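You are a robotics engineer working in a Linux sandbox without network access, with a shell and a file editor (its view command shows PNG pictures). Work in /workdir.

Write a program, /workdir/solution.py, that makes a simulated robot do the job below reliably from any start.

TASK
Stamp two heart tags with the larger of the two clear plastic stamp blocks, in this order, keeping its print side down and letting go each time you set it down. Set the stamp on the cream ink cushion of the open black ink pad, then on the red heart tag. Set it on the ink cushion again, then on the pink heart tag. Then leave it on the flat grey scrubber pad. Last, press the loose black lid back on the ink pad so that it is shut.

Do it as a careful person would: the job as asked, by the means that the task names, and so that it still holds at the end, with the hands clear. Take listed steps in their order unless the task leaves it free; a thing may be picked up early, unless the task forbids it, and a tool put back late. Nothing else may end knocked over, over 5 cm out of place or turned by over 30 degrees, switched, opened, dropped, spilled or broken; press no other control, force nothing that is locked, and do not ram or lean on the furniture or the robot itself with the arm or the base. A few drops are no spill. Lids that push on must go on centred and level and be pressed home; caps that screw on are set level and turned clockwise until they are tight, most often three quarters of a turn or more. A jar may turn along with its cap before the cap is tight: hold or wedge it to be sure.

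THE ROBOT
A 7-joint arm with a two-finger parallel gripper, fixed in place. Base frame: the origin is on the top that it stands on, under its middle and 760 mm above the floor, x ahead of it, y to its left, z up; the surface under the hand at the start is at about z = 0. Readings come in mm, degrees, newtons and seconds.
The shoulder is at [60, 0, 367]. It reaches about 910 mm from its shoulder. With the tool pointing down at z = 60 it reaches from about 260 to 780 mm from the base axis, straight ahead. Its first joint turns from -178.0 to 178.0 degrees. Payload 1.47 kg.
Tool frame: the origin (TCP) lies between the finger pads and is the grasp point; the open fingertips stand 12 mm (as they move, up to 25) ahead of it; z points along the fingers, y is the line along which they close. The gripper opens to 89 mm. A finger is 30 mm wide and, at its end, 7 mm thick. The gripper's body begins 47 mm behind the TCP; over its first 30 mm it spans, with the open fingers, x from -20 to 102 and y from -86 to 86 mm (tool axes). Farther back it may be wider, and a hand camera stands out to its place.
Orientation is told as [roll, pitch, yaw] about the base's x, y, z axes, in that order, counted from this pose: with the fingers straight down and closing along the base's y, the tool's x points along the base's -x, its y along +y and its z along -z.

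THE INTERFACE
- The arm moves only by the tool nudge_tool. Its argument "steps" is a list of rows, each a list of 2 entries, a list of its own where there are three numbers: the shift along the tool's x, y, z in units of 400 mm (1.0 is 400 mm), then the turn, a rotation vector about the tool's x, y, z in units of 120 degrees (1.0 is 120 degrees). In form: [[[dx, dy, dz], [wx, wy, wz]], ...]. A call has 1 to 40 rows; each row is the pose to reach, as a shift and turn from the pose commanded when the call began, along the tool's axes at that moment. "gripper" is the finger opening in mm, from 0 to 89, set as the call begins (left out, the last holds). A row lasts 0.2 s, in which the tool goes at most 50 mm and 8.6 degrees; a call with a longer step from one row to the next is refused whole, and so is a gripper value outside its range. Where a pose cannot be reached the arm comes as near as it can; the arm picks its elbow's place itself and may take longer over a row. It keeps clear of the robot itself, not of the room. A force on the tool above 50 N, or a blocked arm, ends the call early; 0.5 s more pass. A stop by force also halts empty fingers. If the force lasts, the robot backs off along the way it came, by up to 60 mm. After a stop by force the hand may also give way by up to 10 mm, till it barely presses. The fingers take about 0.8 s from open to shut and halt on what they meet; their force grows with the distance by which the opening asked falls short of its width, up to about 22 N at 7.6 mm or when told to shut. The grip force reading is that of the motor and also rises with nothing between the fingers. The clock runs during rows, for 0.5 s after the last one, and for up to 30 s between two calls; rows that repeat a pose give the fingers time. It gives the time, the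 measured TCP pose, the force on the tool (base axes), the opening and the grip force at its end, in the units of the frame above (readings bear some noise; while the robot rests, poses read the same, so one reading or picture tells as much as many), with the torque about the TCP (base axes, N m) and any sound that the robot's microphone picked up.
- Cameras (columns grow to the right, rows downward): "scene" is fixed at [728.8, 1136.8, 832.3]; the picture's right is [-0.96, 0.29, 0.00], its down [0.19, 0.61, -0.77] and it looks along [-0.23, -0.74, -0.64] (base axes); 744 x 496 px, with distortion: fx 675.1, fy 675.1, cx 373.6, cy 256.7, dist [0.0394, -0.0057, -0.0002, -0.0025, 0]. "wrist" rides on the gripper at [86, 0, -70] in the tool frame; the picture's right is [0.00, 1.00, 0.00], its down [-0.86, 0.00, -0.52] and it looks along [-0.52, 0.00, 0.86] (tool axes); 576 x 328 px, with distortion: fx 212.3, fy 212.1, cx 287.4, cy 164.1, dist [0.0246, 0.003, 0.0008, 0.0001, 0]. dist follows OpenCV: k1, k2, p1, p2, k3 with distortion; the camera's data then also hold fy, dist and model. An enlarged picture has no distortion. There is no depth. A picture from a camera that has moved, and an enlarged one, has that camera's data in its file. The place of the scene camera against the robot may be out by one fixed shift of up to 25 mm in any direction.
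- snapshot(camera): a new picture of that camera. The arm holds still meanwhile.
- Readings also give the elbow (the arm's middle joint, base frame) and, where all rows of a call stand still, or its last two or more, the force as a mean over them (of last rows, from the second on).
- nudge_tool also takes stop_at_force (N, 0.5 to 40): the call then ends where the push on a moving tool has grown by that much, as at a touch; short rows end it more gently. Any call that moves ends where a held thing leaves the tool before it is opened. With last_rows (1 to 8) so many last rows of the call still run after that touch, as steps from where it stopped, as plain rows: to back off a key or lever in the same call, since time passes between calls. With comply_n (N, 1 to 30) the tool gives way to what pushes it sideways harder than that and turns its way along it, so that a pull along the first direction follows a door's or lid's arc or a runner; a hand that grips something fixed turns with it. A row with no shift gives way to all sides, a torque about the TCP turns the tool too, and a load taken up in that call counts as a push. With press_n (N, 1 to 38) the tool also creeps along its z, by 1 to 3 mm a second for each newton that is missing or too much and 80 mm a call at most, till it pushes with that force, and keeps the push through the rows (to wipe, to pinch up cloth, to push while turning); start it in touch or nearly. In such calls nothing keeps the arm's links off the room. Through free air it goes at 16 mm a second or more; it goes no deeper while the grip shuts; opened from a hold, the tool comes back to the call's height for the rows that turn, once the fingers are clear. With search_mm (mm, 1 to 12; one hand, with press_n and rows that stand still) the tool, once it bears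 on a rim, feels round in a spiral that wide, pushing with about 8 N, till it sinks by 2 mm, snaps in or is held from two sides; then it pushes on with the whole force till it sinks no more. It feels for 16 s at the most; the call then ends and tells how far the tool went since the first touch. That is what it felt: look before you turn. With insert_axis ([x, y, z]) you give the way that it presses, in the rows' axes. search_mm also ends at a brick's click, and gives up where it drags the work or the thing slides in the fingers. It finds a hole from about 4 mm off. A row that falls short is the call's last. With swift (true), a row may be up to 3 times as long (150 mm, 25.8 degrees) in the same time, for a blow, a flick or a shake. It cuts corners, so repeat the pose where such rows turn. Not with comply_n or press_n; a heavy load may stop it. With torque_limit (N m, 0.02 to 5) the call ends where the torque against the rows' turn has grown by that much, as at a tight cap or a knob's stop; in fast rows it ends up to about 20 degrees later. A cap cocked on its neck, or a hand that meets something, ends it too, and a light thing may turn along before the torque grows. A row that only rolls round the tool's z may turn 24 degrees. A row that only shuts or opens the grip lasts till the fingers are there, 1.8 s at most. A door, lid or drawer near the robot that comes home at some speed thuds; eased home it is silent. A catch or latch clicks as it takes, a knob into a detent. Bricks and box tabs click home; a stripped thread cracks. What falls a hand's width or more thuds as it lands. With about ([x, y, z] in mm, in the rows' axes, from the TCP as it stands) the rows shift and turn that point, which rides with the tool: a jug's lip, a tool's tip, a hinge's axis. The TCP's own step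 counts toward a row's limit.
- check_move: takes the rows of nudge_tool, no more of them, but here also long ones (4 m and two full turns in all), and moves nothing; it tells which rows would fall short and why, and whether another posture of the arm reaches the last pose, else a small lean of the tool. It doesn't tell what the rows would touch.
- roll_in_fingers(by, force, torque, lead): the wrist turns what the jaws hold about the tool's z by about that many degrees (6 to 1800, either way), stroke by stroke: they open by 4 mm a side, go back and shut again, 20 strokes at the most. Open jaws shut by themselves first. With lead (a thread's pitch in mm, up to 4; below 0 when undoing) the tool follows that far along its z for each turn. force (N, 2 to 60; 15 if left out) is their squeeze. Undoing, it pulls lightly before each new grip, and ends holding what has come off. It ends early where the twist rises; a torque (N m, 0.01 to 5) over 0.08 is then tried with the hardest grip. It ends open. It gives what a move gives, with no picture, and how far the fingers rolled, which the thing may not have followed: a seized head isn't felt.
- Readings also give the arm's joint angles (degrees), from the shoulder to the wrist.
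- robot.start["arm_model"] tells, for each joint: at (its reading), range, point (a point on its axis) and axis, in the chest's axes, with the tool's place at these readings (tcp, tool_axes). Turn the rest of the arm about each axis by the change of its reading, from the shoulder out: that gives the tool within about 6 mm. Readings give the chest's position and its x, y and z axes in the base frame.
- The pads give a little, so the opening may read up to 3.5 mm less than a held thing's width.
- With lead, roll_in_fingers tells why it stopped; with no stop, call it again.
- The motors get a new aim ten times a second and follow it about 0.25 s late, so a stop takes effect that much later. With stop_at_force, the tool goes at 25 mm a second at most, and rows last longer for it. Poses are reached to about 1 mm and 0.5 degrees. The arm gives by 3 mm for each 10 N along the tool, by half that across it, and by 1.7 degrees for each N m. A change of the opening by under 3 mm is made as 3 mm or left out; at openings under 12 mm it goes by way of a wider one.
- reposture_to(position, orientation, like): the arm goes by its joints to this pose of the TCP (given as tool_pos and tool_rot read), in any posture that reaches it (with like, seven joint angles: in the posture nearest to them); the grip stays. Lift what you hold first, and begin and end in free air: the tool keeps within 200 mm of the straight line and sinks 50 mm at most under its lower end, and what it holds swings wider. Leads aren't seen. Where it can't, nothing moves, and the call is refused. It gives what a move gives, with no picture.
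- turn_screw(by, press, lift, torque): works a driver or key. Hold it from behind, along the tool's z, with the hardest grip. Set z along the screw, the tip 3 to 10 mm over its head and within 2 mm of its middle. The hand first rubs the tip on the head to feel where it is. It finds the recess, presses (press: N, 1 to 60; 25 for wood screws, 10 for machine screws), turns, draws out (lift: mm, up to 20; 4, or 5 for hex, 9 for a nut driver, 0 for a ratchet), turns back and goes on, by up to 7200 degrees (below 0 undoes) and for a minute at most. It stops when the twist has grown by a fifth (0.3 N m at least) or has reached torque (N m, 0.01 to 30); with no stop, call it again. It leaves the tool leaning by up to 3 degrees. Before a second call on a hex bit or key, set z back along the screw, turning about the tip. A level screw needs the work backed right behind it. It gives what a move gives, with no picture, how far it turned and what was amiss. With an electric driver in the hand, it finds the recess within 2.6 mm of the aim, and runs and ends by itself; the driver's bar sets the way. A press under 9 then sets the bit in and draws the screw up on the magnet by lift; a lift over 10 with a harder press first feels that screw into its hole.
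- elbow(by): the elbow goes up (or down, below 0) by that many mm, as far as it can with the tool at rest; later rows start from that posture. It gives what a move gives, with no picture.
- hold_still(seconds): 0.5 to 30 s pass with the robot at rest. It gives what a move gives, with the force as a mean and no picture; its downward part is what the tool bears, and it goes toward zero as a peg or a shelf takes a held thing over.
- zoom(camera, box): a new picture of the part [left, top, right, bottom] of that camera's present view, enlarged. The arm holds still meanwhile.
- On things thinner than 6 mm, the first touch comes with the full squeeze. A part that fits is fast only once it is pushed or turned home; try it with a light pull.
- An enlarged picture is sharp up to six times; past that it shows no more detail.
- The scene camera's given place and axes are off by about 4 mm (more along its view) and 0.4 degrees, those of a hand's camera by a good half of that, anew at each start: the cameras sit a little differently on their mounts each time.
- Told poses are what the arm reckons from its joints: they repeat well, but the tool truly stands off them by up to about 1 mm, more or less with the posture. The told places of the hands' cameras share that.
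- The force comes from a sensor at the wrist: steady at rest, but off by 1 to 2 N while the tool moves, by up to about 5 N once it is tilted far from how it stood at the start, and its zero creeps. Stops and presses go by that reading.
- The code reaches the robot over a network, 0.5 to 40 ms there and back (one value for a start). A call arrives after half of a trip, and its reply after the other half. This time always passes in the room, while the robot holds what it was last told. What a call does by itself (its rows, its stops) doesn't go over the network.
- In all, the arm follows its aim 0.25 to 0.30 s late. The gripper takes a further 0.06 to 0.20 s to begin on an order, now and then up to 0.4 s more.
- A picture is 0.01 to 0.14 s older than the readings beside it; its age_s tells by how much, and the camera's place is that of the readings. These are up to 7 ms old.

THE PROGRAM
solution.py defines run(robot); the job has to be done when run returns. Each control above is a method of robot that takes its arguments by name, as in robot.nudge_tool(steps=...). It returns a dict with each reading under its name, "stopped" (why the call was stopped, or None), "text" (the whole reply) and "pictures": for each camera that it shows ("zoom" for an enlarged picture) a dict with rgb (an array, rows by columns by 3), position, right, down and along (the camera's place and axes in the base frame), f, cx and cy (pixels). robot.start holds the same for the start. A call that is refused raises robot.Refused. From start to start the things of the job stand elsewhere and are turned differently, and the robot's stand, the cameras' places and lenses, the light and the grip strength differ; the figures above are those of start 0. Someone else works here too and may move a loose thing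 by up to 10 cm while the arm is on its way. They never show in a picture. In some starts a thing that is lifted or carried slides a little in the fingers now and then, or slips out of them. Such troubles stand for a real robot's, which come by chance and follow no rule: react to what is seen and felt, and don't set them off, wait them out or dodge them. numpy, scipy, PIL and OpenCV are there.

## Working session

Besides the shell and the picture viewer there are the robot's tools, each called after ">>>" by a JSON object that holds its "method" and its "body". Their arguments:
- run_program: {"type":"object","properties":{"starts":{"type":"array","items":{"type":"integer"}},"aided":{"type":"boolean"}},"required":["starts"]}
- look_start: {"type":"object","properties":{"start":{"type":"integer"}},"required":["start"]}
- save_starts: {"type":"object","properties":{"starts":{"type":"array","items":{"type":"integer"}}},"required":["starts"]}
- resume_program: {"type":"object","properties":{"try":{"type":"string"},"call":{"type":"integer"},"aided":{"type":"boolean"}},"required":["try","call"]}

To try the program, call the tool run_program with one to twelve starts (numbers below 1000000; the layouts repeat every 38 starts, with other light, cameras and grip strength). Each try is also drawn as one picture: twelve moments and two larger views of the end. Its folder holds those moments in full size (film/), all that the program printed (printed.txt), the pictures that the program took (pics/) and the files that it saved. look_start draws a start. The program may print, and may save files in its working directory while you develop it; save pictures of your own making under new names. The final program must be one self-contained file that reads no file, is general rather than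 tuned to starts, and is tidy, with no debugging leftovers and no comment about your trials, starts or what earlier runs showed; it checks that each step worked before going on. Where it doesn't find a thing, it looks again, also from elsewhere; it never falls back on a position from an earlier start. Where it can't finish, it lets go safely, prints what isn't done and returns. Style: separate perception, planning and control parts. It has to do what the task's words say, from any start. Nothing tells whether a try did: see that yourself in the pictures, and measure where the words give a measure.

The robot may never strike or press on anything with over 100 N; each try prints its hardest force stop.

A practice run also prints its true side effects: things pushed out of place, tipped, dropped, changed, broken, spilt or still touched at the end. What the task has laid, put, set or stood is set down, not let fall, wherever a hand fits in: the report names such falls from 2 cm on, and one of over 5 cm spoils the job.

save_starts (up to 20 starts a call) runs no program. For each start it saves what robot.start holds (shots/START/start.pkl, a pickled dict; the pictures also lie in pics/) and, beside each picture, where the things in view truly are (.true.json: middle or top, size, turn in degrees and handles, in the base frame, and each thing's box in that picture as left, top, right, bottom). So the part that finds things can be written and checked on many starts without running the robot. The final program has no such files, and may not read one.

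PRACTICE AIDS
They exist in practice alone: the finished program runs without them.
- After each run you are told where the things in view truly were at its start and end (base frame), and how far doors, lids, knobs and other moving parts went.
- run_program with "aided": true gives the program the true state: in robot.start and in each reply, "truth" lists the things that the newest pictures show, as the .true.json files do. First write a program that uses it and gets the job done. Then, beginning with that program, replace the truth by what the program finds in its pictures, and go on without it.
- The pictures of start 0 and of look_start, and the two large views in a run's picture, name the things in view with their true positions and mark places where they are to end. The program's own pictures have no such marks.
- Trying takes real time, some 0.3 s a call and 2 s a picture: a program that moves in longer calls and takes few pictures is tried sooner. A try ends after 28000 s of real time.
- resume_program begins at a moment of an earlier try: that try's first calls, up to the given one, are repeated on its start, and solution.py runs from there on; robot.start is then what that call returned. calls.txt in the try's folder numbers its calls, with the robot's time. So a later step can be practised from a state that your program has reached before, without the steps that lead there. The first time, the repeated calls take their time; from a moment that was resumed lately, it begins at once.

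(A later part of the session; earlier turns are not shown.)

View /workdir/dev/s0.png

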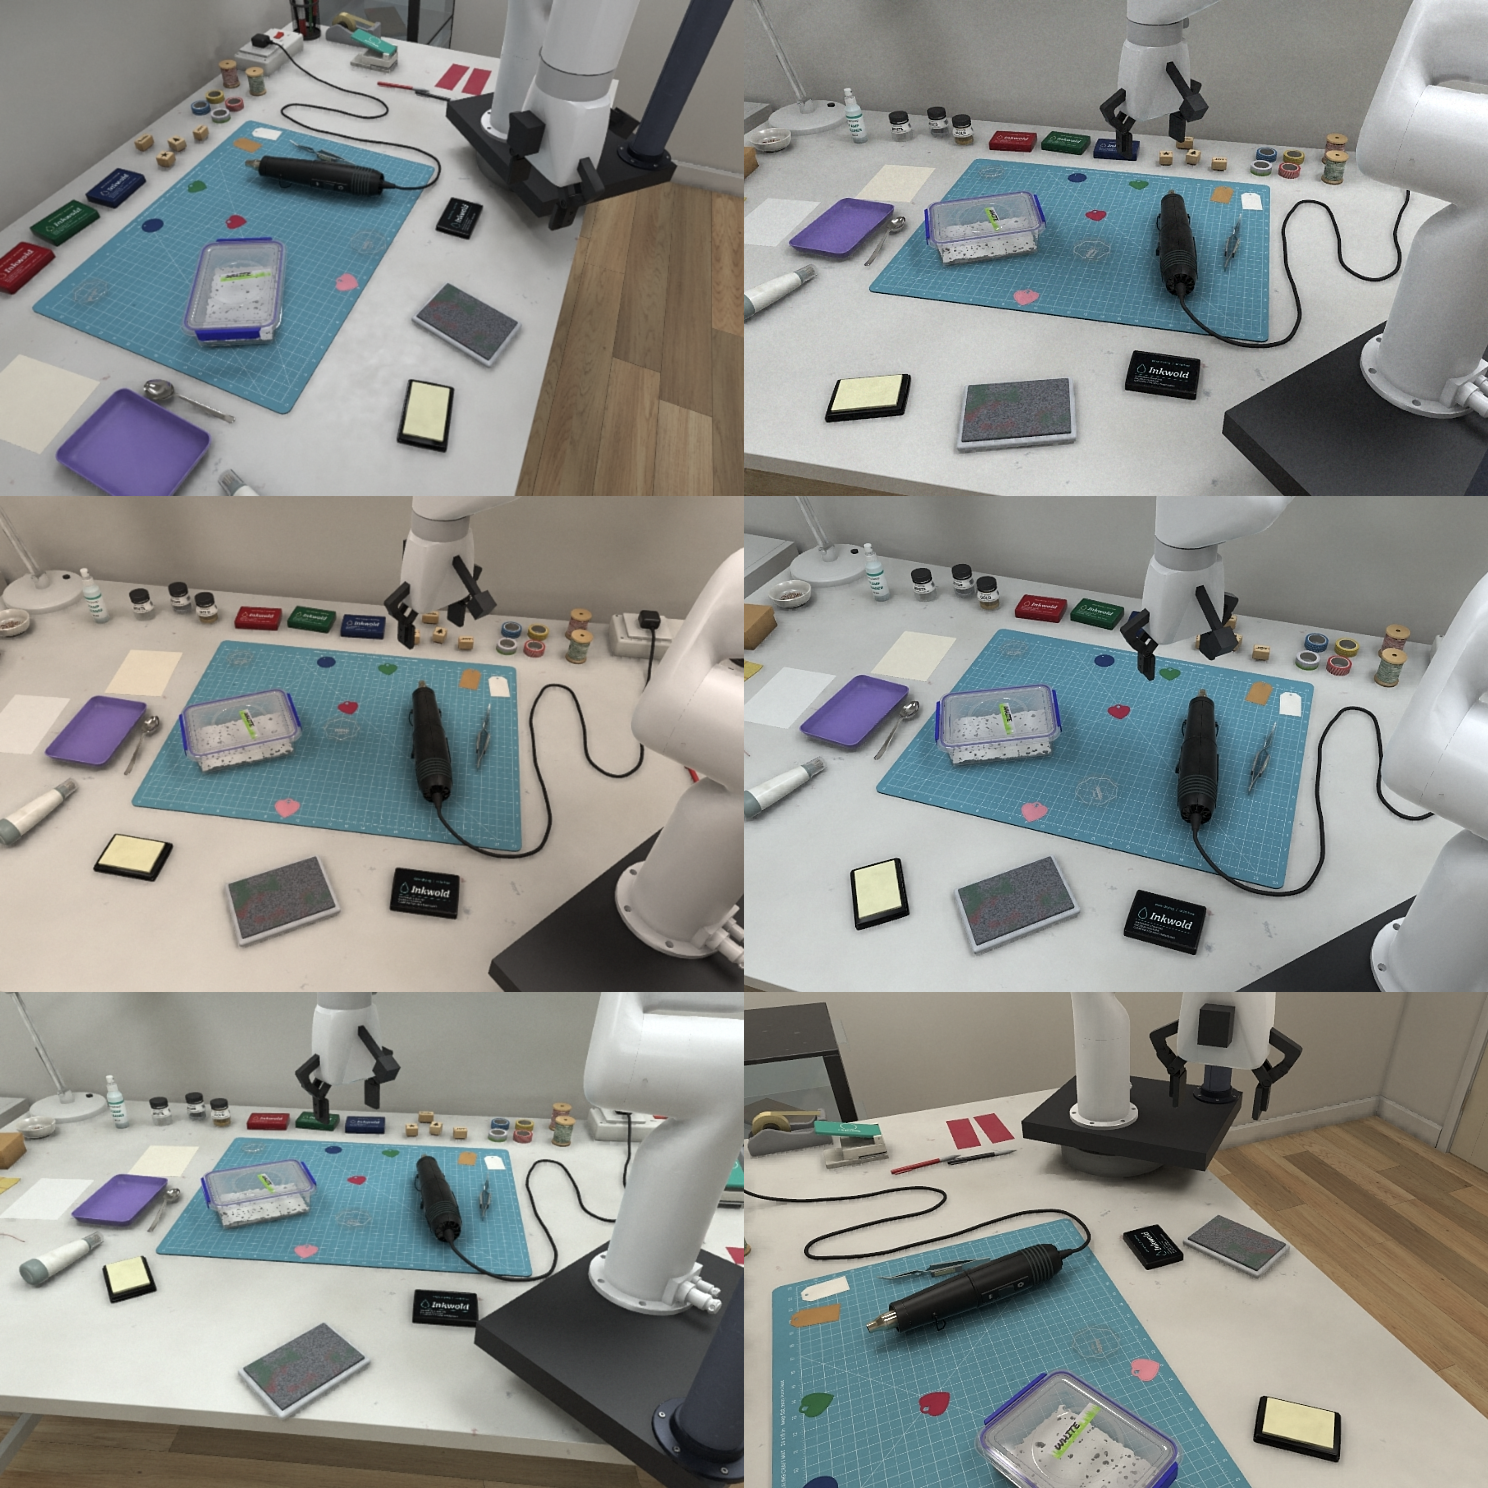

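View /workdir/dev/s1.png

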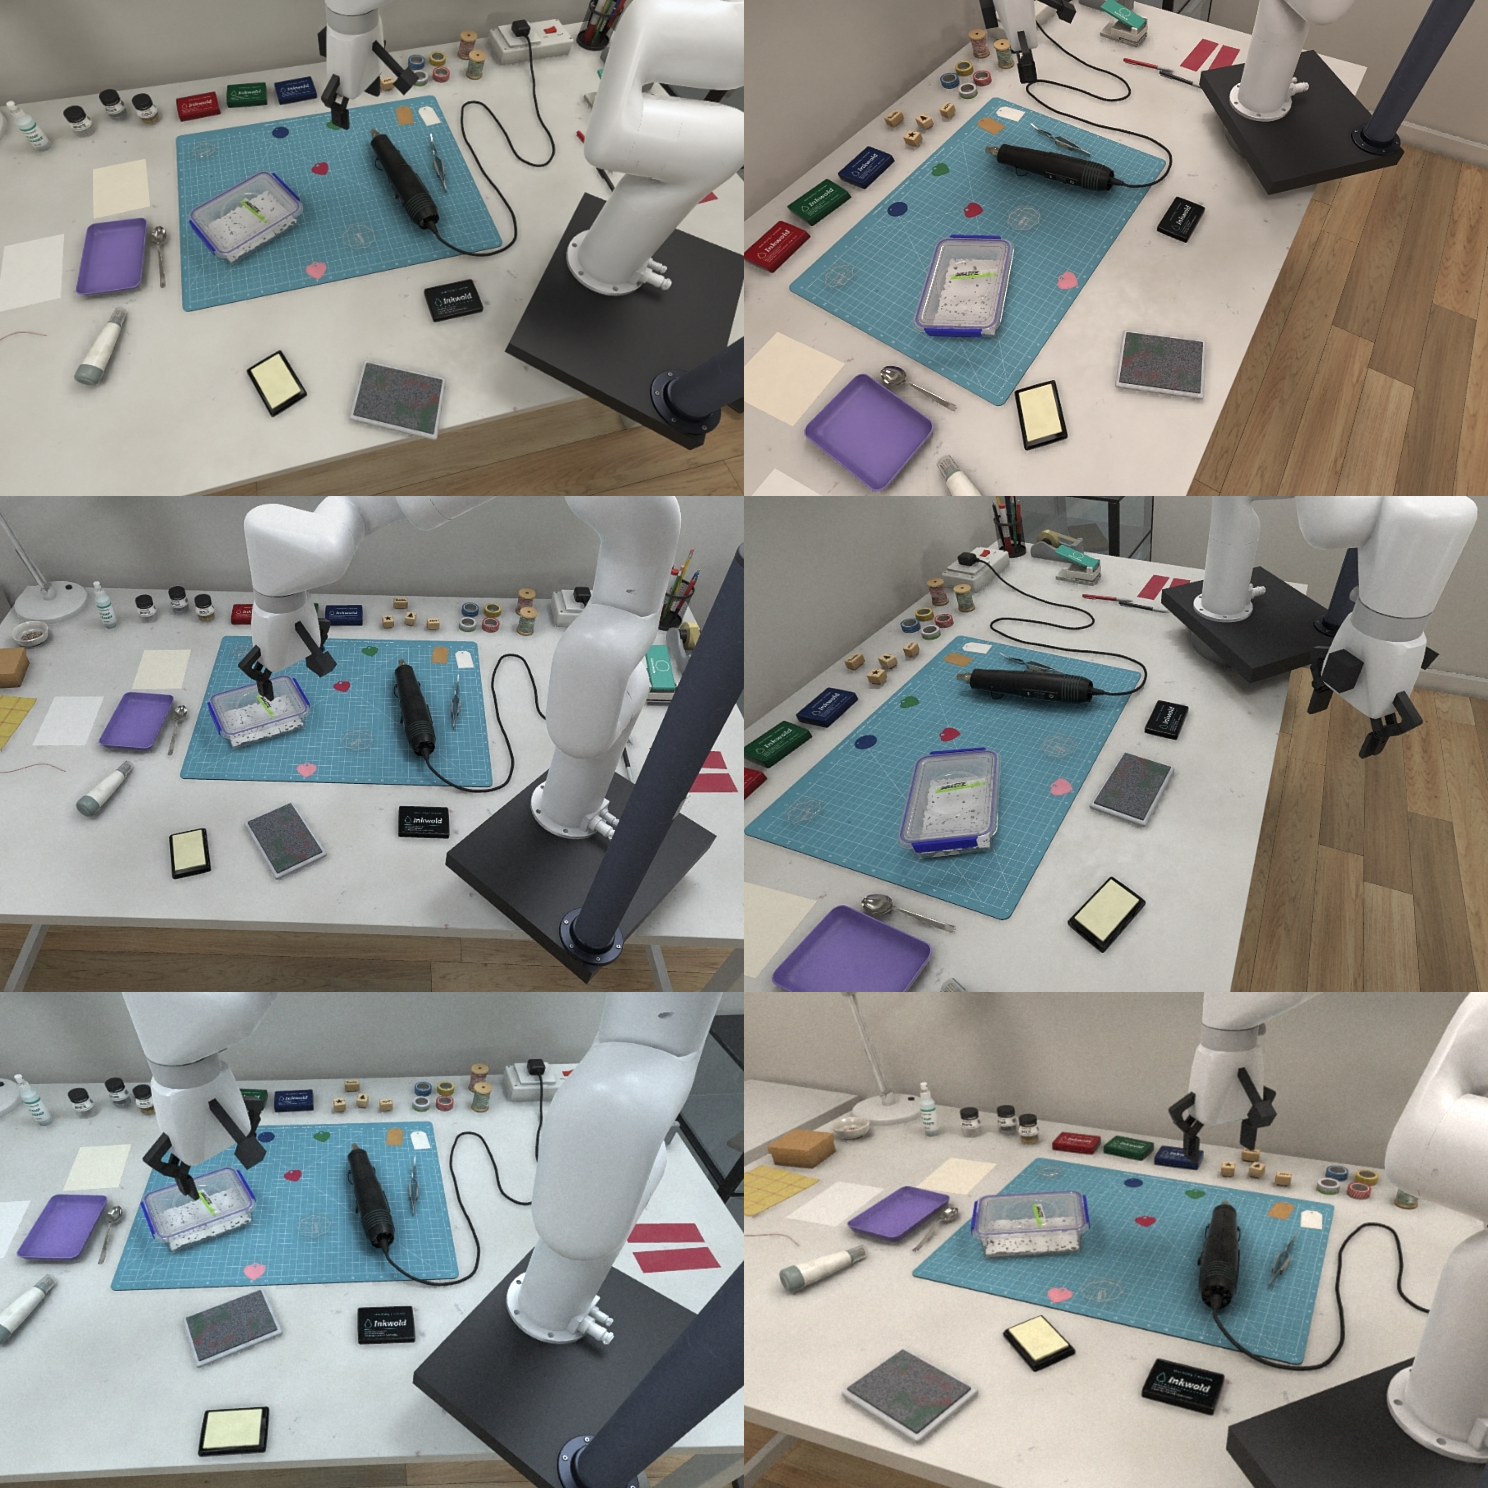

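View /workdir/dev/s2.png

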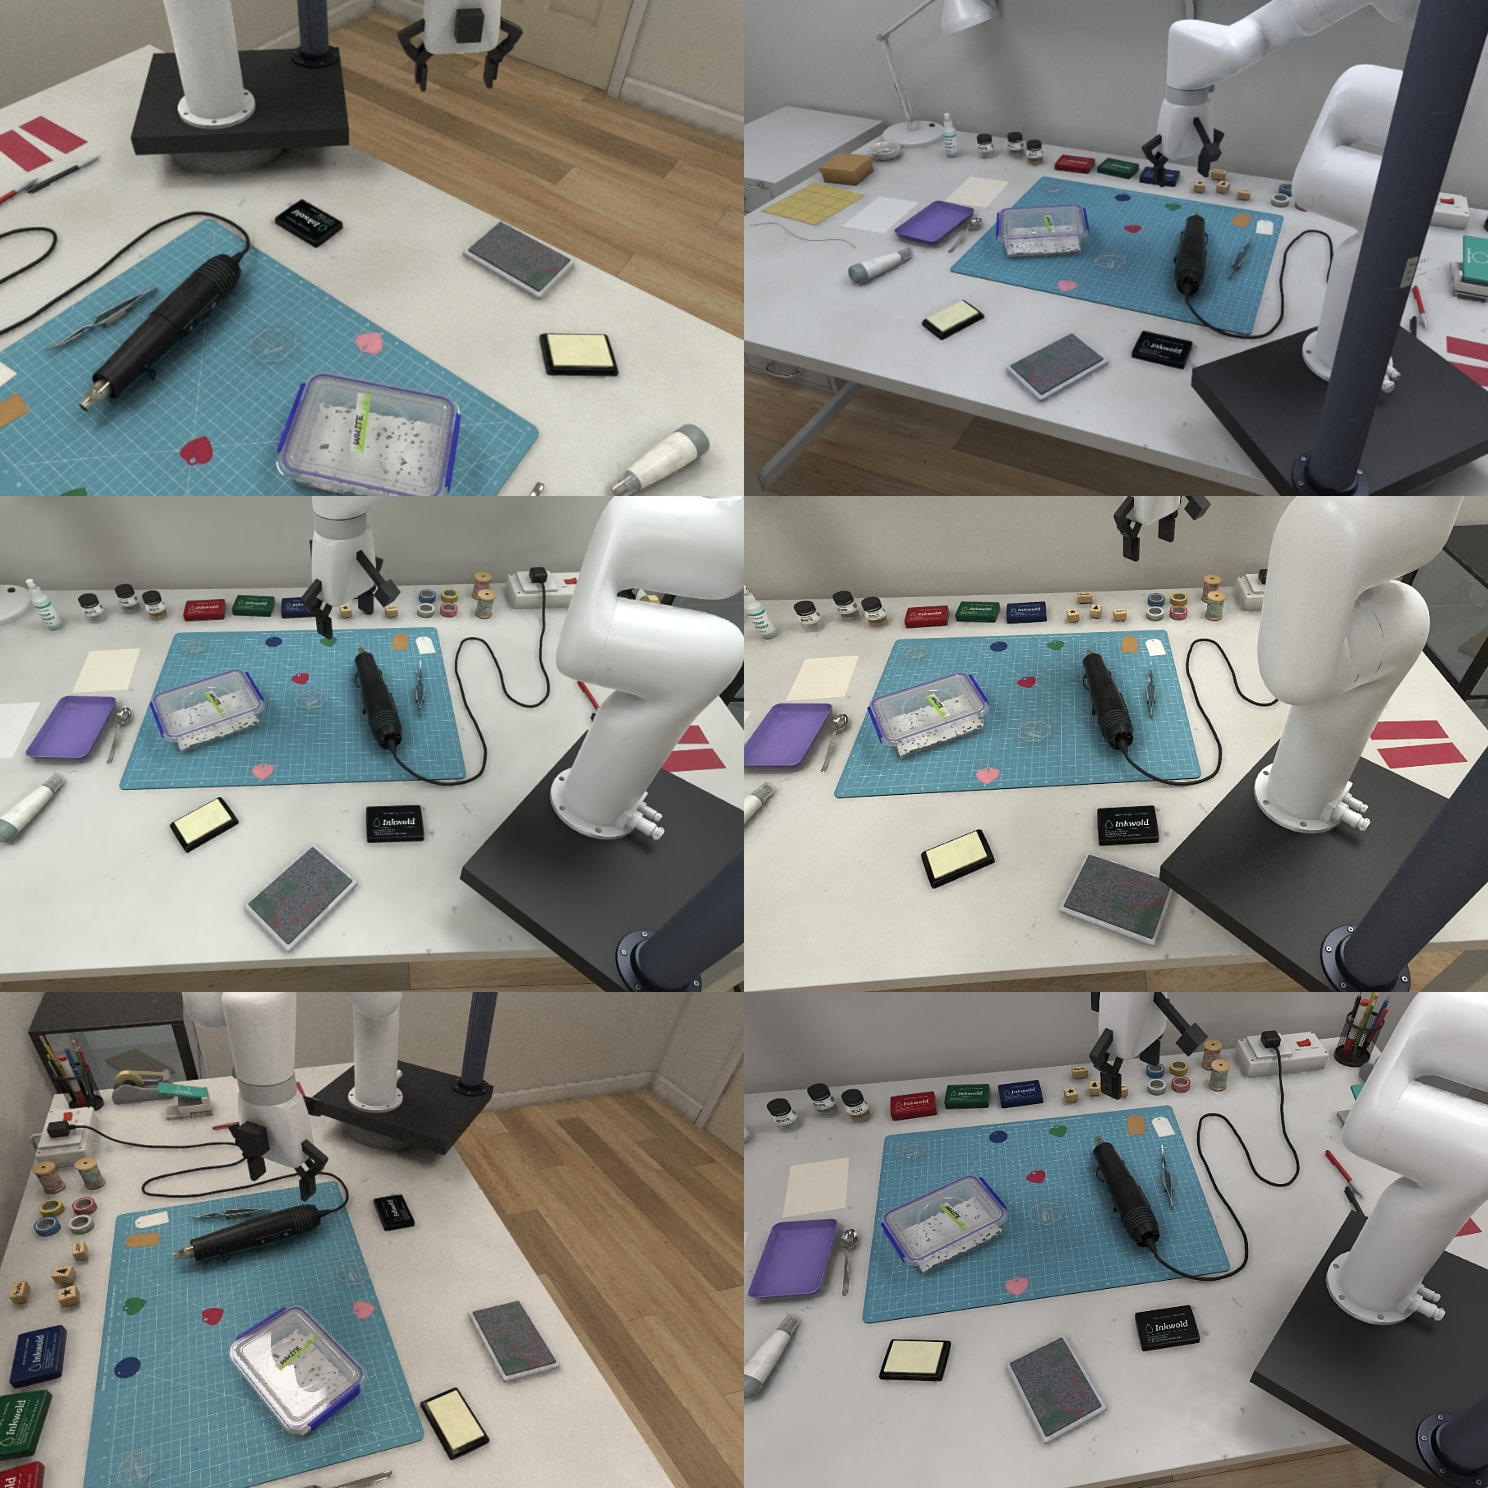

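>>> {"method": "save_starts", "body": {"starts": [20,21,22,23,24,25,26,27,28,29,30,31,32,33,34,35,36,37,38,39]}}

```text
shots/20: start.pkl, pics/000_scene.true.json, pics/000_wrist.true.json
shots/21: start.pkl, pics/000_scene.true.json, pics/000_wrist.true.json
shots/22: start.pkl, pics/000_scene.true.json, pics/000_wrist.true.json
shots/23: start.pkl, pics/000_scene.true.json, pics/000_wrist.true.json
shots/24: start.pkl, pics/000_scene.true.json, pics/000_wrist.true.json
shots/25: start.pkl, pics/000_scene.true.json, pics/000_wrist.true.json
shots/26: start.pkl, pics/000_scene.true.json, pics/000_wrist.true.json
shots/27: start.pkl, pics/000_scene.true.json, pics/000_wrist.true.json
shots/28: start.pkl, pics/000_scene.true.json, pics/000_wrist.true.json
shots/29: start.pkl, pics/000_scene.true.json, pics/000_wrist.true.json
shots/30: start.pkl, pics/000_scene.true.json, pics/000_wrist.true.json
shots/31: start.pkl, pics/000_scene.true.json, pics/000_wrist.true.json
shots/32: start.pkl, pics/000_scene.true.json, pics/000_wrist.true.json
shots/33: start.pkl, pics/000_scene.true.json, pics/000_wrist.true.json
shots/34: start.pkl, pics/000_scene.true.json, pics/000_wrist.true.json
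shots/35: start.pkl, pics/000_scene.true.json, pics/000_wrist.true.json
shots/36: start.pkl, pics/000_scene.true.json, pics/000_wrist.true.json
shots/37: start.pkl, pics/000_scene.true.json, pics/000_wrist.true.json
shots/38: start.pkl, pics/000_scene.true.json, pics/000_wrist.true.json
shots/39: start.pkl, pics/000_scene.true.json, pics/000_wrist.true.json
```

```bash
cd /workdir; python3 -c "
import json,pickle,numpy as np
for i in range(40):
    d=pickle.load(open(f'shots/{i}/start.pkl','rb'))
    T={}
    for t in json.load(open(f'shots/{i}/pics/000_scene.true.json'))['things']+json.load(open(f'shots/{i}/pics/000_wrist.true.json'))['things']:
        T.setdefault(t['name'],t)
    s='%2d '%i
    for n in ['large clear stamp','watermark ink pad','stamp scrubber','ink pad lid','heart tag']:
        if n in T:
            t=T[n]; c=t['centre']; s+='| %4d %4d y%4d rs%3d '%(c[0],c[1],t['yaw'],np.hypot(c[0]-60,c[1]))
            if n=='watermark ink pad': s+='off%3d '%((t['yaw']-np.degrees(np.arctan2(c[1],c[0]-60))+90)%180-90)
        else: s+='| ---'
    print(s, d['pictures']['scene']['position'].round(), d['tool_pos'])
"
```

```text
 0 |  564  109 y -78 rs515 |  529  502 y -69 rs686 off 64 |  469  372 y 144 rs552 |  290  177 y-135 rs290 |  678   38 y-114 rs619  [ 729. 1137.  832.] [197.2, 312.1, 210.1]
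 1 |  403  112 y-131 rs360 |  445  442 y  56 rs586 off  7 |  323  326 y -60 rs418 |  219  106 y-135 rs191 |  607  -33 y-114 rs547  [641. 742. 671.] [252.3, 327.9, 233.1]
 2 |  581  107 y -58 rs531 |  467  508 y-117 rs650 off 11 |  339  364 y  62 rs458 | ---|  678   38 y-114 rs619  [-171.  566.  636.] [533.2, 25.6, 206.3]
 3 |  631   84 y-126 rs577 |  588  478 y  42 rs712 off  0 |  401  342 y  75 rs482 | ---|  678   38 y-114 rs619  [-35. 517. 750.] [533.7, -19.8, 233.0]
 4 |  526  156 y 167 rs491 |  503  483 y  -8 rs655 off-55 |  405  332 y  87 rs478 | ---|  678   38 y-114 rs619  [-92. 451. 761.] [533.8, 24.1, 202.8]
 5 |  524  103 y  44 rs475 |  610  468 y -11 rs722 off-51 |  286  362 y  92 rs426 |  255  141 y-135 rs240 |  643    2 y-114 rs583  [-184.  628.  572.] [522.7, 109.4, 217.8]
 6 |  525  180 y  36 rs498 |  559  445 y  94 rs668 off 52 |  238  299 y  71 rs347 |  290  177 y-135 rs290 |  678   38 y-114 rs619  [1063.  429.  616.] [356.7, 274.8, 292.8]
 7 |  473  115 y 154 rs428 |  433  428 y 155 rs567 off-73 |  250  347 y-162 rs395 | ---|  643    2 y-114 rs583  [149. 579. 816.] [534.0, 14.1, 233.4]
 8 |  587   93 y-131 rs535 |  633  475 y  90 rs744 off 50 |  428  451 y -25 rs582 | ---|  678   38 y-114 rs619  [595. 756. 792.] [516.9, -133.9, 194.6]
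 9 |  490   96 y -90 rs440 |  488  492 y -28 rs652 off-76 |  397  352 y 168 rs487 |  255  141 y-135 rs240 |  643    2 y-114 rs583  [-241.  733. 1006.] [471.0, 251.9, 279.1]
10 |  508  165 y 120 rs477 |  563  495 y  25 rs705 off-19 |  428  306 y-140 rs478 |  290  177 y-135 rs290 |  678   38 y-114 rs619  [694. 821. 658.] [205.8, 481.6, 198.7]
11 |  500   74 y 142 rs446 |  295  417 y-134 rs478 off-14 |  438  314 y  69 rs491 |  255  141 y-135 rs240 |  643    2 y-114 rs583  [-50. 486. 758.] [478.9, 236.0, 266.8]
12 |  511  194 y -30 rs490 |  448  316 y-170 rs500 off-29 |  424  492 y-149 rs612 | ---|  678   38 y-114 rs619  [-246.  501.  625.] [533.8, -10.4, 198.3]
13 |  501   88 y -70 rs449 |  547  491 y  84 rs691 off 38 |  363  456 y  42 rs547 |  255  141 y-135 rs240 |  643    2 y-114 rs583  [1070.  159.  737.] [207.3, 367.8, 225.3]
14 |  569  144 y 142 rs528 |  526  478 y 110 rs667 off 64 |  330  354 y 105 rs445 | ---|  678   38 y-114 rs619  [-474.  631.  778.] [534.3, 9.2, 194.7]
15 |  609   71 y  85 rs553 |  520  388 y -99 rs601 off 40 |  308  363 y  91 rs439 | ---|  678   38 y-114 rs619  [ -1. 541. 720.] [532.8, 34.5, 219.0]
16 |  518   95 y  23 rs467 |  407  350 y-110 rs492 off 24 |  185  243 y-160 rs273 | ---|  643    2 y-114 rs583  [-56. 514. 680.] [496.7, -196.7, 268.2]
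17 |  481  197 y-123 rs464 |  647  472 y-125 rs753 off 16 |  466  496 y  46 rs640 |  290  177 y-135 rs290 |  678   38 y-114 rs619  [1009.  535.  734.] [525.2, 99.8, 216.8]
18 |  598  105 y -43 rs548 |  572  442 y-147 rs676 off -7 |  372  355 y 155 rs472 |  290  177 y-135 rs290 |  678   38 y-114 rs619  [ 99. 581. 789.] [483.4, 4.7, 300.0]
19 |  438  146 y -84 rs405 |  503  328 y-153 rs551 off -9 |  457  474 y-130 rs618 | ---|  643    2 y-114 rs583  [1141.  165.  670.] [533.0, 29.2, 247.7]
20 |  443  145 y 159 rs409 |  515  460 y-138 rs647 off -3 |  293  304 y -75 rs383 |  255  141 y-135 rs240 |  643    2 y-114 rs583  [516. 802. 672.] [178.3, 370.6, 198.0]
21 |  593   93 y   9 rs541 |  384  368 y  93 rs490 off 44 |  481  525 y  60 rs672 |  290  177 y-135 rs290 |  678   38 y-114 rs619  [ 222. -532.  659.] [297.8, 304.4, 232.8]
22 |  521  168 y 167 rs490 |  432  506 y   5 rs628 off-48 |  332  380 y -47 rs467 |  290  177 y-135 rs290 |  678   38 y-114 rs619  [960.  66. 829.] [421.6, 224.7, 229.6]
23 |  488  133 y-142 rs448 |  475  448 y  29 rs610 off-18 |  374  302 y  39 rs435 |  255  141 y-135 rs240 |  643    2 y-114 rs583  [686. 736. 666.] [175.9, 359.0, 300.9]
24 |  590   49 y-137 rs532 |  341  457 y  30 rs536 off-28 |  549  451 y  99 rs665 |  290  177 y-135 rs290 |  678   38 y-114 rs619  [1098.  855.  883.] [406.2, 168.9, 217.9]
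25 |  550   96 y  35 rs499 |  481  494 y  38 rs649 off-11 |  346  337 y-113 rs442 | ---|  643    2 y-114 rs583  [298. 846. 656.] [458.0, -68.4, 263.9]
26 |  490  196 y-129 rs472 |  595  470 y-151 rs712 off-12 |  275  319 y  54 rs384 |  290  177 y-135 rs290 |  678   38 y-114 rs619  [1086.  169.  714.] [469.7, 253.1, 232.1]
27 |  619   78 y 112 rs564 |  565  524 y-151 rs727 off-17 |  358  413 y 141 rs509 |  290  177 y-135 rs290 |  678   38 y-114 rs619  [793. 598. 814.] [174.4, 493.5, 289.9]
28 |  496  153 y  58 rs462 |  387  466 y -75 rs569 off 50 |  271  368 y -52 rs424 |  290  177 y-135 rs290 |  678   38 y-114 rs619  [1294.  408.  886.] [254.7, 311.1, 282.7]
29 |  546  112 y 171 rs498 |  503  511 y-152 rs676 off-21 |  252  349 y  79 rs398 |  290  177 y-135 rs290 |  678   38 y-114 rs619  [166. 896. 557.] [404.3, 257.9, 268.8]
30 |  549  130 y  23 rs505 |  563  543 y  -8 rs740 off-55 |  401  415 y -85 rs537 |  290  177 y-135 rs290 |  678   38 y-114 rs619  [ 908.  812. 1108.] [177.3, 446.7, 200.8]
31 |  533  161 y 176 rs499 |  371  492 y-115 rs582 off  7 |  252  308 y 137 rs362 |  290  177 y-135 rs290 |  678   38 y-114 rs619  [936. 578. 656.] [484.2, 225.1, 231.3]
32 |  576  100 y   3 rs525 |  525  443 y  16 rs642 off-27 |  330  425 y  56 rs503 |  290  177 y-135 rs290 |  678   38 y-114 rs619  [492. 772. 705.] [493.4, 206.1, 227.7]
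33 |  542  125 y -95 rs497 |  518  426 y 131 rs625 off 88 |  369  371 y  15 rs482 |  290  177 y-135 rs290 |  678   38 y-114 rs619  [ 324. 1064.  859.] [237.6, 446.3, 206.1]
34 |  555  145 y -99 rs515 |  433  566 y-142 rs677 off-18 |  320  363 y 161 rs446 |  290  177 y-135 rs290 |  678   38 y-114 rs619  [1159.  362.  603.] [264.3, 280.4, 220.7]
35 |  587   81 y  45 rs533 |  479  480 y -81 rs637 off 50 |  299  391 y  85 rs458 |  290  177 y-135 rs290 |  678   38 y-114 rs619  [969. 337. 760.] [485.8, 222.3, 273.0]
36 |  524  162 y  98 rs491 |  473  351 y  39 rs542 off -1 |  337  409 y   3 rs493 |  290  177 y-135 rs290 |  678   38 y-114 rs619  [-190.  619.  553.] [527.6, 83.5, 229.7]
37 |  479  172 y -41 rs452 |  552  458 y 100 rs672 off 57 |  351  455 y 136 rs540 |  290  177 y-135 rs290 |  678   38 y-114 rs619  [817. 512. 802.] [193.9, 375.2, 223.8]
38 |  564  109 y -78 rs515 |  529  502 y -69 rs686 off 64 |  469  372 y 144 rs552 |  290  177 y-135 rs290 |  678   38 y-114 rs619  [1091.  257.  674.] [146.9, 360.6, 263.3]
39 |  403  112 y-131 rs360 |  445  442 y  56 rs586 off  7 |  323  326 y -60 rs418 | ---|  607  -33 y-114 rs547  [994. 180. 757.] [528.3, 22.0, 241.6]
```

```bash
cd /workdir; cat > dev/lib0.py <<'E'
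import numpy as np, pickle, json, cv2
from scipy.spatial.transform import Rotation as Rot
R0=np.diag([-1.,1,-1])
def pose_of(r):
    return np.array(r['tool_pos'],float), Rot.from_euler('xyz',r['tool_rot'],degrees=True).as_matrix()@R0
def rot(yaw,pitch=0):
    return Rot.from_euler('ZY',[yaw,pitch],degrees=True).as_matrix()@R0
class Arm:
    def __init__(s,robot):
        s.r=robot; s.last=robot.start; s.p,s.R=pose_of(robot.start); s.n=0
    def rows(s,p,R,step=45,ang=8):
        d=s.R.T@(np.array(p,float)-s.p); w=Rot.from_matrix(s.R.T@R).as_rotvec(degrees=True)
        n=int(max(1,np.ceil(np.linalg.norm(d)/step),np.ceil(np.linalg.norm(w)/ang)))
        return [[list(d*k/n/400),list(w*k/n/120)] for k in range(1,n+1)]
    def go(s,p,R=None,step=45,hold=0,**kw):
        R=s.R if R is None else R
        rows=s.rows(p,R,step); rows+=rows[-1:]*hold
        r=s.r.nudge_tool(steps=rows,**kw); s.last=r
        if r['stopped']: s.p,s.R=pose_of(r)
        else: s.p,s.R=np.array(p,float),R
        print('go',np.round(p,1),kw,'->',r['text'].replace('\n',' | '), list(r['pictures']))
        return r
    def check(s,p,R):
        return s.r.check_move(steps=s.rows(p,R,200,45))
    def zoom(s,cam,c,half,name=None):
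        pic=s.last['pictures'][cam] if cam in s.last.get('pictures',{}) else None
        if pic is None:
            s.last=s.r.snapshot(camera=cam); pic=s.last['pictures'][cam]
        d=np.array(c,float)-pic['position']; z=d@pic['along']
        u=pic['cx']+pic['f']*(d@pic['right'])/z; v=pic['cy']+pic['f']*(d@pic['down'])/z
        h=half*pic['f']/z
        r=s.r.zoom(camera=cam,box=[int(u-h*1.3),int(v-h),int(u+h*1.3),int(v+h)])
        print('zoom',cam,[int(u-h*1.3),int(v-h),int(u+h*1.3),int(v+h)],{k:(v if k!='rgb' else v.shape) for k,v in r['pictures']['zoom'].items()}, r['text'][:200])
        return r['pictures']['zoom']
def truth(r,name):
    t=r['truth']
    if isinstance(t,dict): t=t.get('things',t)
    return [x for x in t if x['name']==name]
E
cat dev/lib0.py > solution.py; cat >> solution.py <<'E'
def run(robot):
    print(robot.start['truth'])
    print([m for m in dir(robot) if not m.startswith('_')])
    a=Arm(robot)
    T={n:np.array(truth(robot.start,n)[0]['centre']) for n in ['large clear stamp','watermark ink pad','stamp scrubber','ink pad lid']}
    for n in T: a.zoom('scene',T[n],60)
    for n in T:
        c=T[n]
        yaw=np.degrees(np.arctan2(c[1],c[0]-60))
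        if n=='ink pad lid': yaw=45
        R=rot(yaw)
        p=c+[0,0,130]+R[:,0]*(20 if n!='ink pad lid' else -20)
        print(a.check(p,R))
        a.go([*p[:2],200],R)
        a.go(p,R)
        a.zoom('wrist',c,55)
        a.go([*p[:2],200],R)
E
```

```text
(no output)
```

>>> {"method": "run_program", "body": {"starts": [0], "aided": true}}

```text
start 0: the program ran to its end; ended at 20 s after 28 calls; force stops 0; side effects: none; picture: runs/003_start0/film.png
truly, at the start (base frame, mm): large clear stamp middle [564.0, 109.0, 10.0], turned -78.0 degrees; watermark ink pad middle [529.0, 502.0, 7.0], turned -69.0 degrees; heart tag middle [678.0, 38.0, 3.0], turned -114.0 degrees; heart tag middle [538.0, 254.0, 3.0], turned -135.0 degrees; stamp scrubber middle [469.0, 372.0, 7.0], turned 144.0 degrees; ink pad lid middle [290.0, 177.0, 6.0], turned -135.0 degrees; heat tool switch middle [496.0, 32.0, 32.0], turned to -0.0 degrees (shut 0.0, open -22.0)
truly, at the end (base frame, mm): large clear stamp middle [564.0, 109.0, 10.0], turned -78.0 degrees; watermark ink pad middle [529.0, 502.0, 7.0], turned -69.0 degrees; heart tag middle [678.0, 38.0, 3.0], turned -114.0 degrees; heart tag middle [538.0, 254.0, 3.0], turned -135.0 degrees; stamp scrubber middle [469.0, 372.0, 7.0], turned 144.0 degrees; ink pad lid middle [290.0, 177.0, 6.0], turned -135.0 degrees; heat tool switch middle [496.0, 32.0, 32.0], turned to -0.0 degrees (shut 0.0, open -22.0); heat tool middle [504.0, -8.0, 32.0], turned -35.0 degrees; cross-lock tweezers middle [471.0, -104.0, 10.0], turned -51.0 degrees; tweezer arm middle [454.0, -96.0, 8.0], turned to -0.0 degrees (shut 0.0, open 4.0); wire stand middle [557.0, -46.0, 13.0], turned to -0.0 degrees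 (shut 0.0, open 62.0); right powder box latch middle [676.0, 150.0, 51.0], turned to -0.0 degrees (shut 0.0, open 100.0); craft mat middle [636.0, 71.0, 2.0], turned -135.0 degrees; powder box lid middle [706.0, 238.0, 55.0], turned -108.0 degrees; embossing powder box middle [706.0, 238.0, 29.0], turned -108.0 degrees
truly, parts that move: heat tool switch turns from 0 (shut) to -22 (open) degrees: -0 at the start, -0 to -0 on the way, -0 at the end; right powder box latch turns from 0 (shut) to 100 (open) degrees: -0 at the start, -0 to -0 on the way, -0 at the end; wire stand turns from 0 (shut) to 62 (open) degrees: -0 at the start, -0 to -0 on the way, -0 at the end; tweezer arm turns from 0 (shut) to 4 (open) degrees: -0 at the start, -0 to -0 on the way, -0 at the end; left powder box latch turns from 0 (shut) to 100 (open) degrees: -0 at the start, -0 to -0 on the way, -0 at the end
pen': [0.0, -22.0]}, {'name': 'craft mat', 'centre': [636.0, 71.0, 2.0], 'size': [610.0, 457.0, 3.0], 'yaw': -135.0, 'tilt': 0, 'foot_top_z': [0.0, 3.0]}, {'name': 'heat tool', 'centre': [504.0, -8.0, 32.0], 'size': [300.0, 56.0, 56.0], 'yaw': -35.0, 'tilt': 0, 'foot_top_z': [3.0, 61.0]}, {'name': 'brush cap', 'centre': [773.0, 513.0, 11.0], 'size': [22.0, 22.0, 28.0], 'yaw': -136.0, 'tilt': 94, 'foot_top_z': [-3.0, 25.0]}, {'name': 'anti-static powder brush', 'centre': [750.0, 562.0, 15.0], 'size': [37.0, 37.0, 131.0], 'yaw': -135.0, 'tilt': 94, 'foot_top_z': [-12.0, 42.0]}, {'name': 'teaspoon', 'centre': [806.0, 382.0, 7.0], 'size': [140.0, 29.0, 14.0], 'yaw': -43.0, 'tilt': 0, 'foot_top_z': [0.0, 14.0], 'handles': [[792.0, 395.0, 7.0]]}], 'pictures': {}}
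go [304.1 191.1 200. ] {} -> time_s: 17.2 | tool_pos: [304.3, 190.8, 199.6] | tool_rot: [-0.2, -0.5, 45.0] | wrist_force: [-0.2, 0.1, 0.0] | torque: [-0.04, -0.01, -0.01] | grip_width: 88.8 | grasp_force: 0.2 | joint angles: [-89.0, 31.4, 123.5, 157.4, -36.7, 47.0, -159.5] | elbow: [106.0, -127.0, 632.1] | joints allow a turn about the tool's z of: [360.0, -30.0] | chest position: [0.1, 0.0, 367.1] | chest axes: [[1.0, 0.0, 0.0], [0.0, 1.0, 0.0], [0.0, 0.0, 1.0]] []
go [304.1 191.1 136. ] {} -> time_s: 18.1 | tool_pos: [303.6, 190.8, 136.1] | tool_rot: [-0.2, 0.1, 45.1] | wrist_force: [0.0, -0.1, -0.1] | torque: [0.03, -0.01, 0.0] | grip_width: 88.8 | grasp_force: 0.0 | joint angles: [-73.4, 16.9, 104.4, 159.8, -35.6, 29.3, -161.5] | elbow: [129.0, -55.2, 650.8] | joints allow a turn about the tool's z of: [360.0, -30.0] | chest position: [0.1, 0.0, 367.1] | chest axes: [[1.0, 0.0, 0.0], [0.0, 1.0, 0.0], [0.0, 0.0, 1.0]] []
zoom wrist [214, 58, 361, 172] {'position': array([243.3, 130.7, 206.8]), 'right': array([-0.7073,  0.7069, -0.004 ]), 'down': array([0.6039, 0.6071, 0.5164]), 'along': array([ 0.3675,  0.3628, -0.8563]), 'f': 610.0, 'cx': 287.6, 'cy': 303.5, 'age_s': 0.047, 'rgb': (326, 576, 3)} 2.87 times; it has an f, cx and cy of its own
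go [304.1 191.1 200. ] {} -> time_s: 19.8 | tool_pos: [303.5, 191.4, 199.2] | tool_rot: [-0.2, -0.2, 45.0] | wrist_force: [0.0, 0.2, 0.0] | torque: [-0.03, 0.01, 0.0] | grip_width: 88.8 | grasp_force: 0.1 | joint angles: [-86.6, 32.6, 121.4, 157.1, -38.4, 48.1, -158.0] | elbow: [113.0, -132.0, 629.1] | joints allow a turn about the tool's z of: [360.0, -30.0] | chest position: [0.1, 0.0, 367.1] | chest axes: [[1.0, 0.0, 0.0], [0.0, 1.0, 0.0], [0.0, 0.0, 1.0]] []
```

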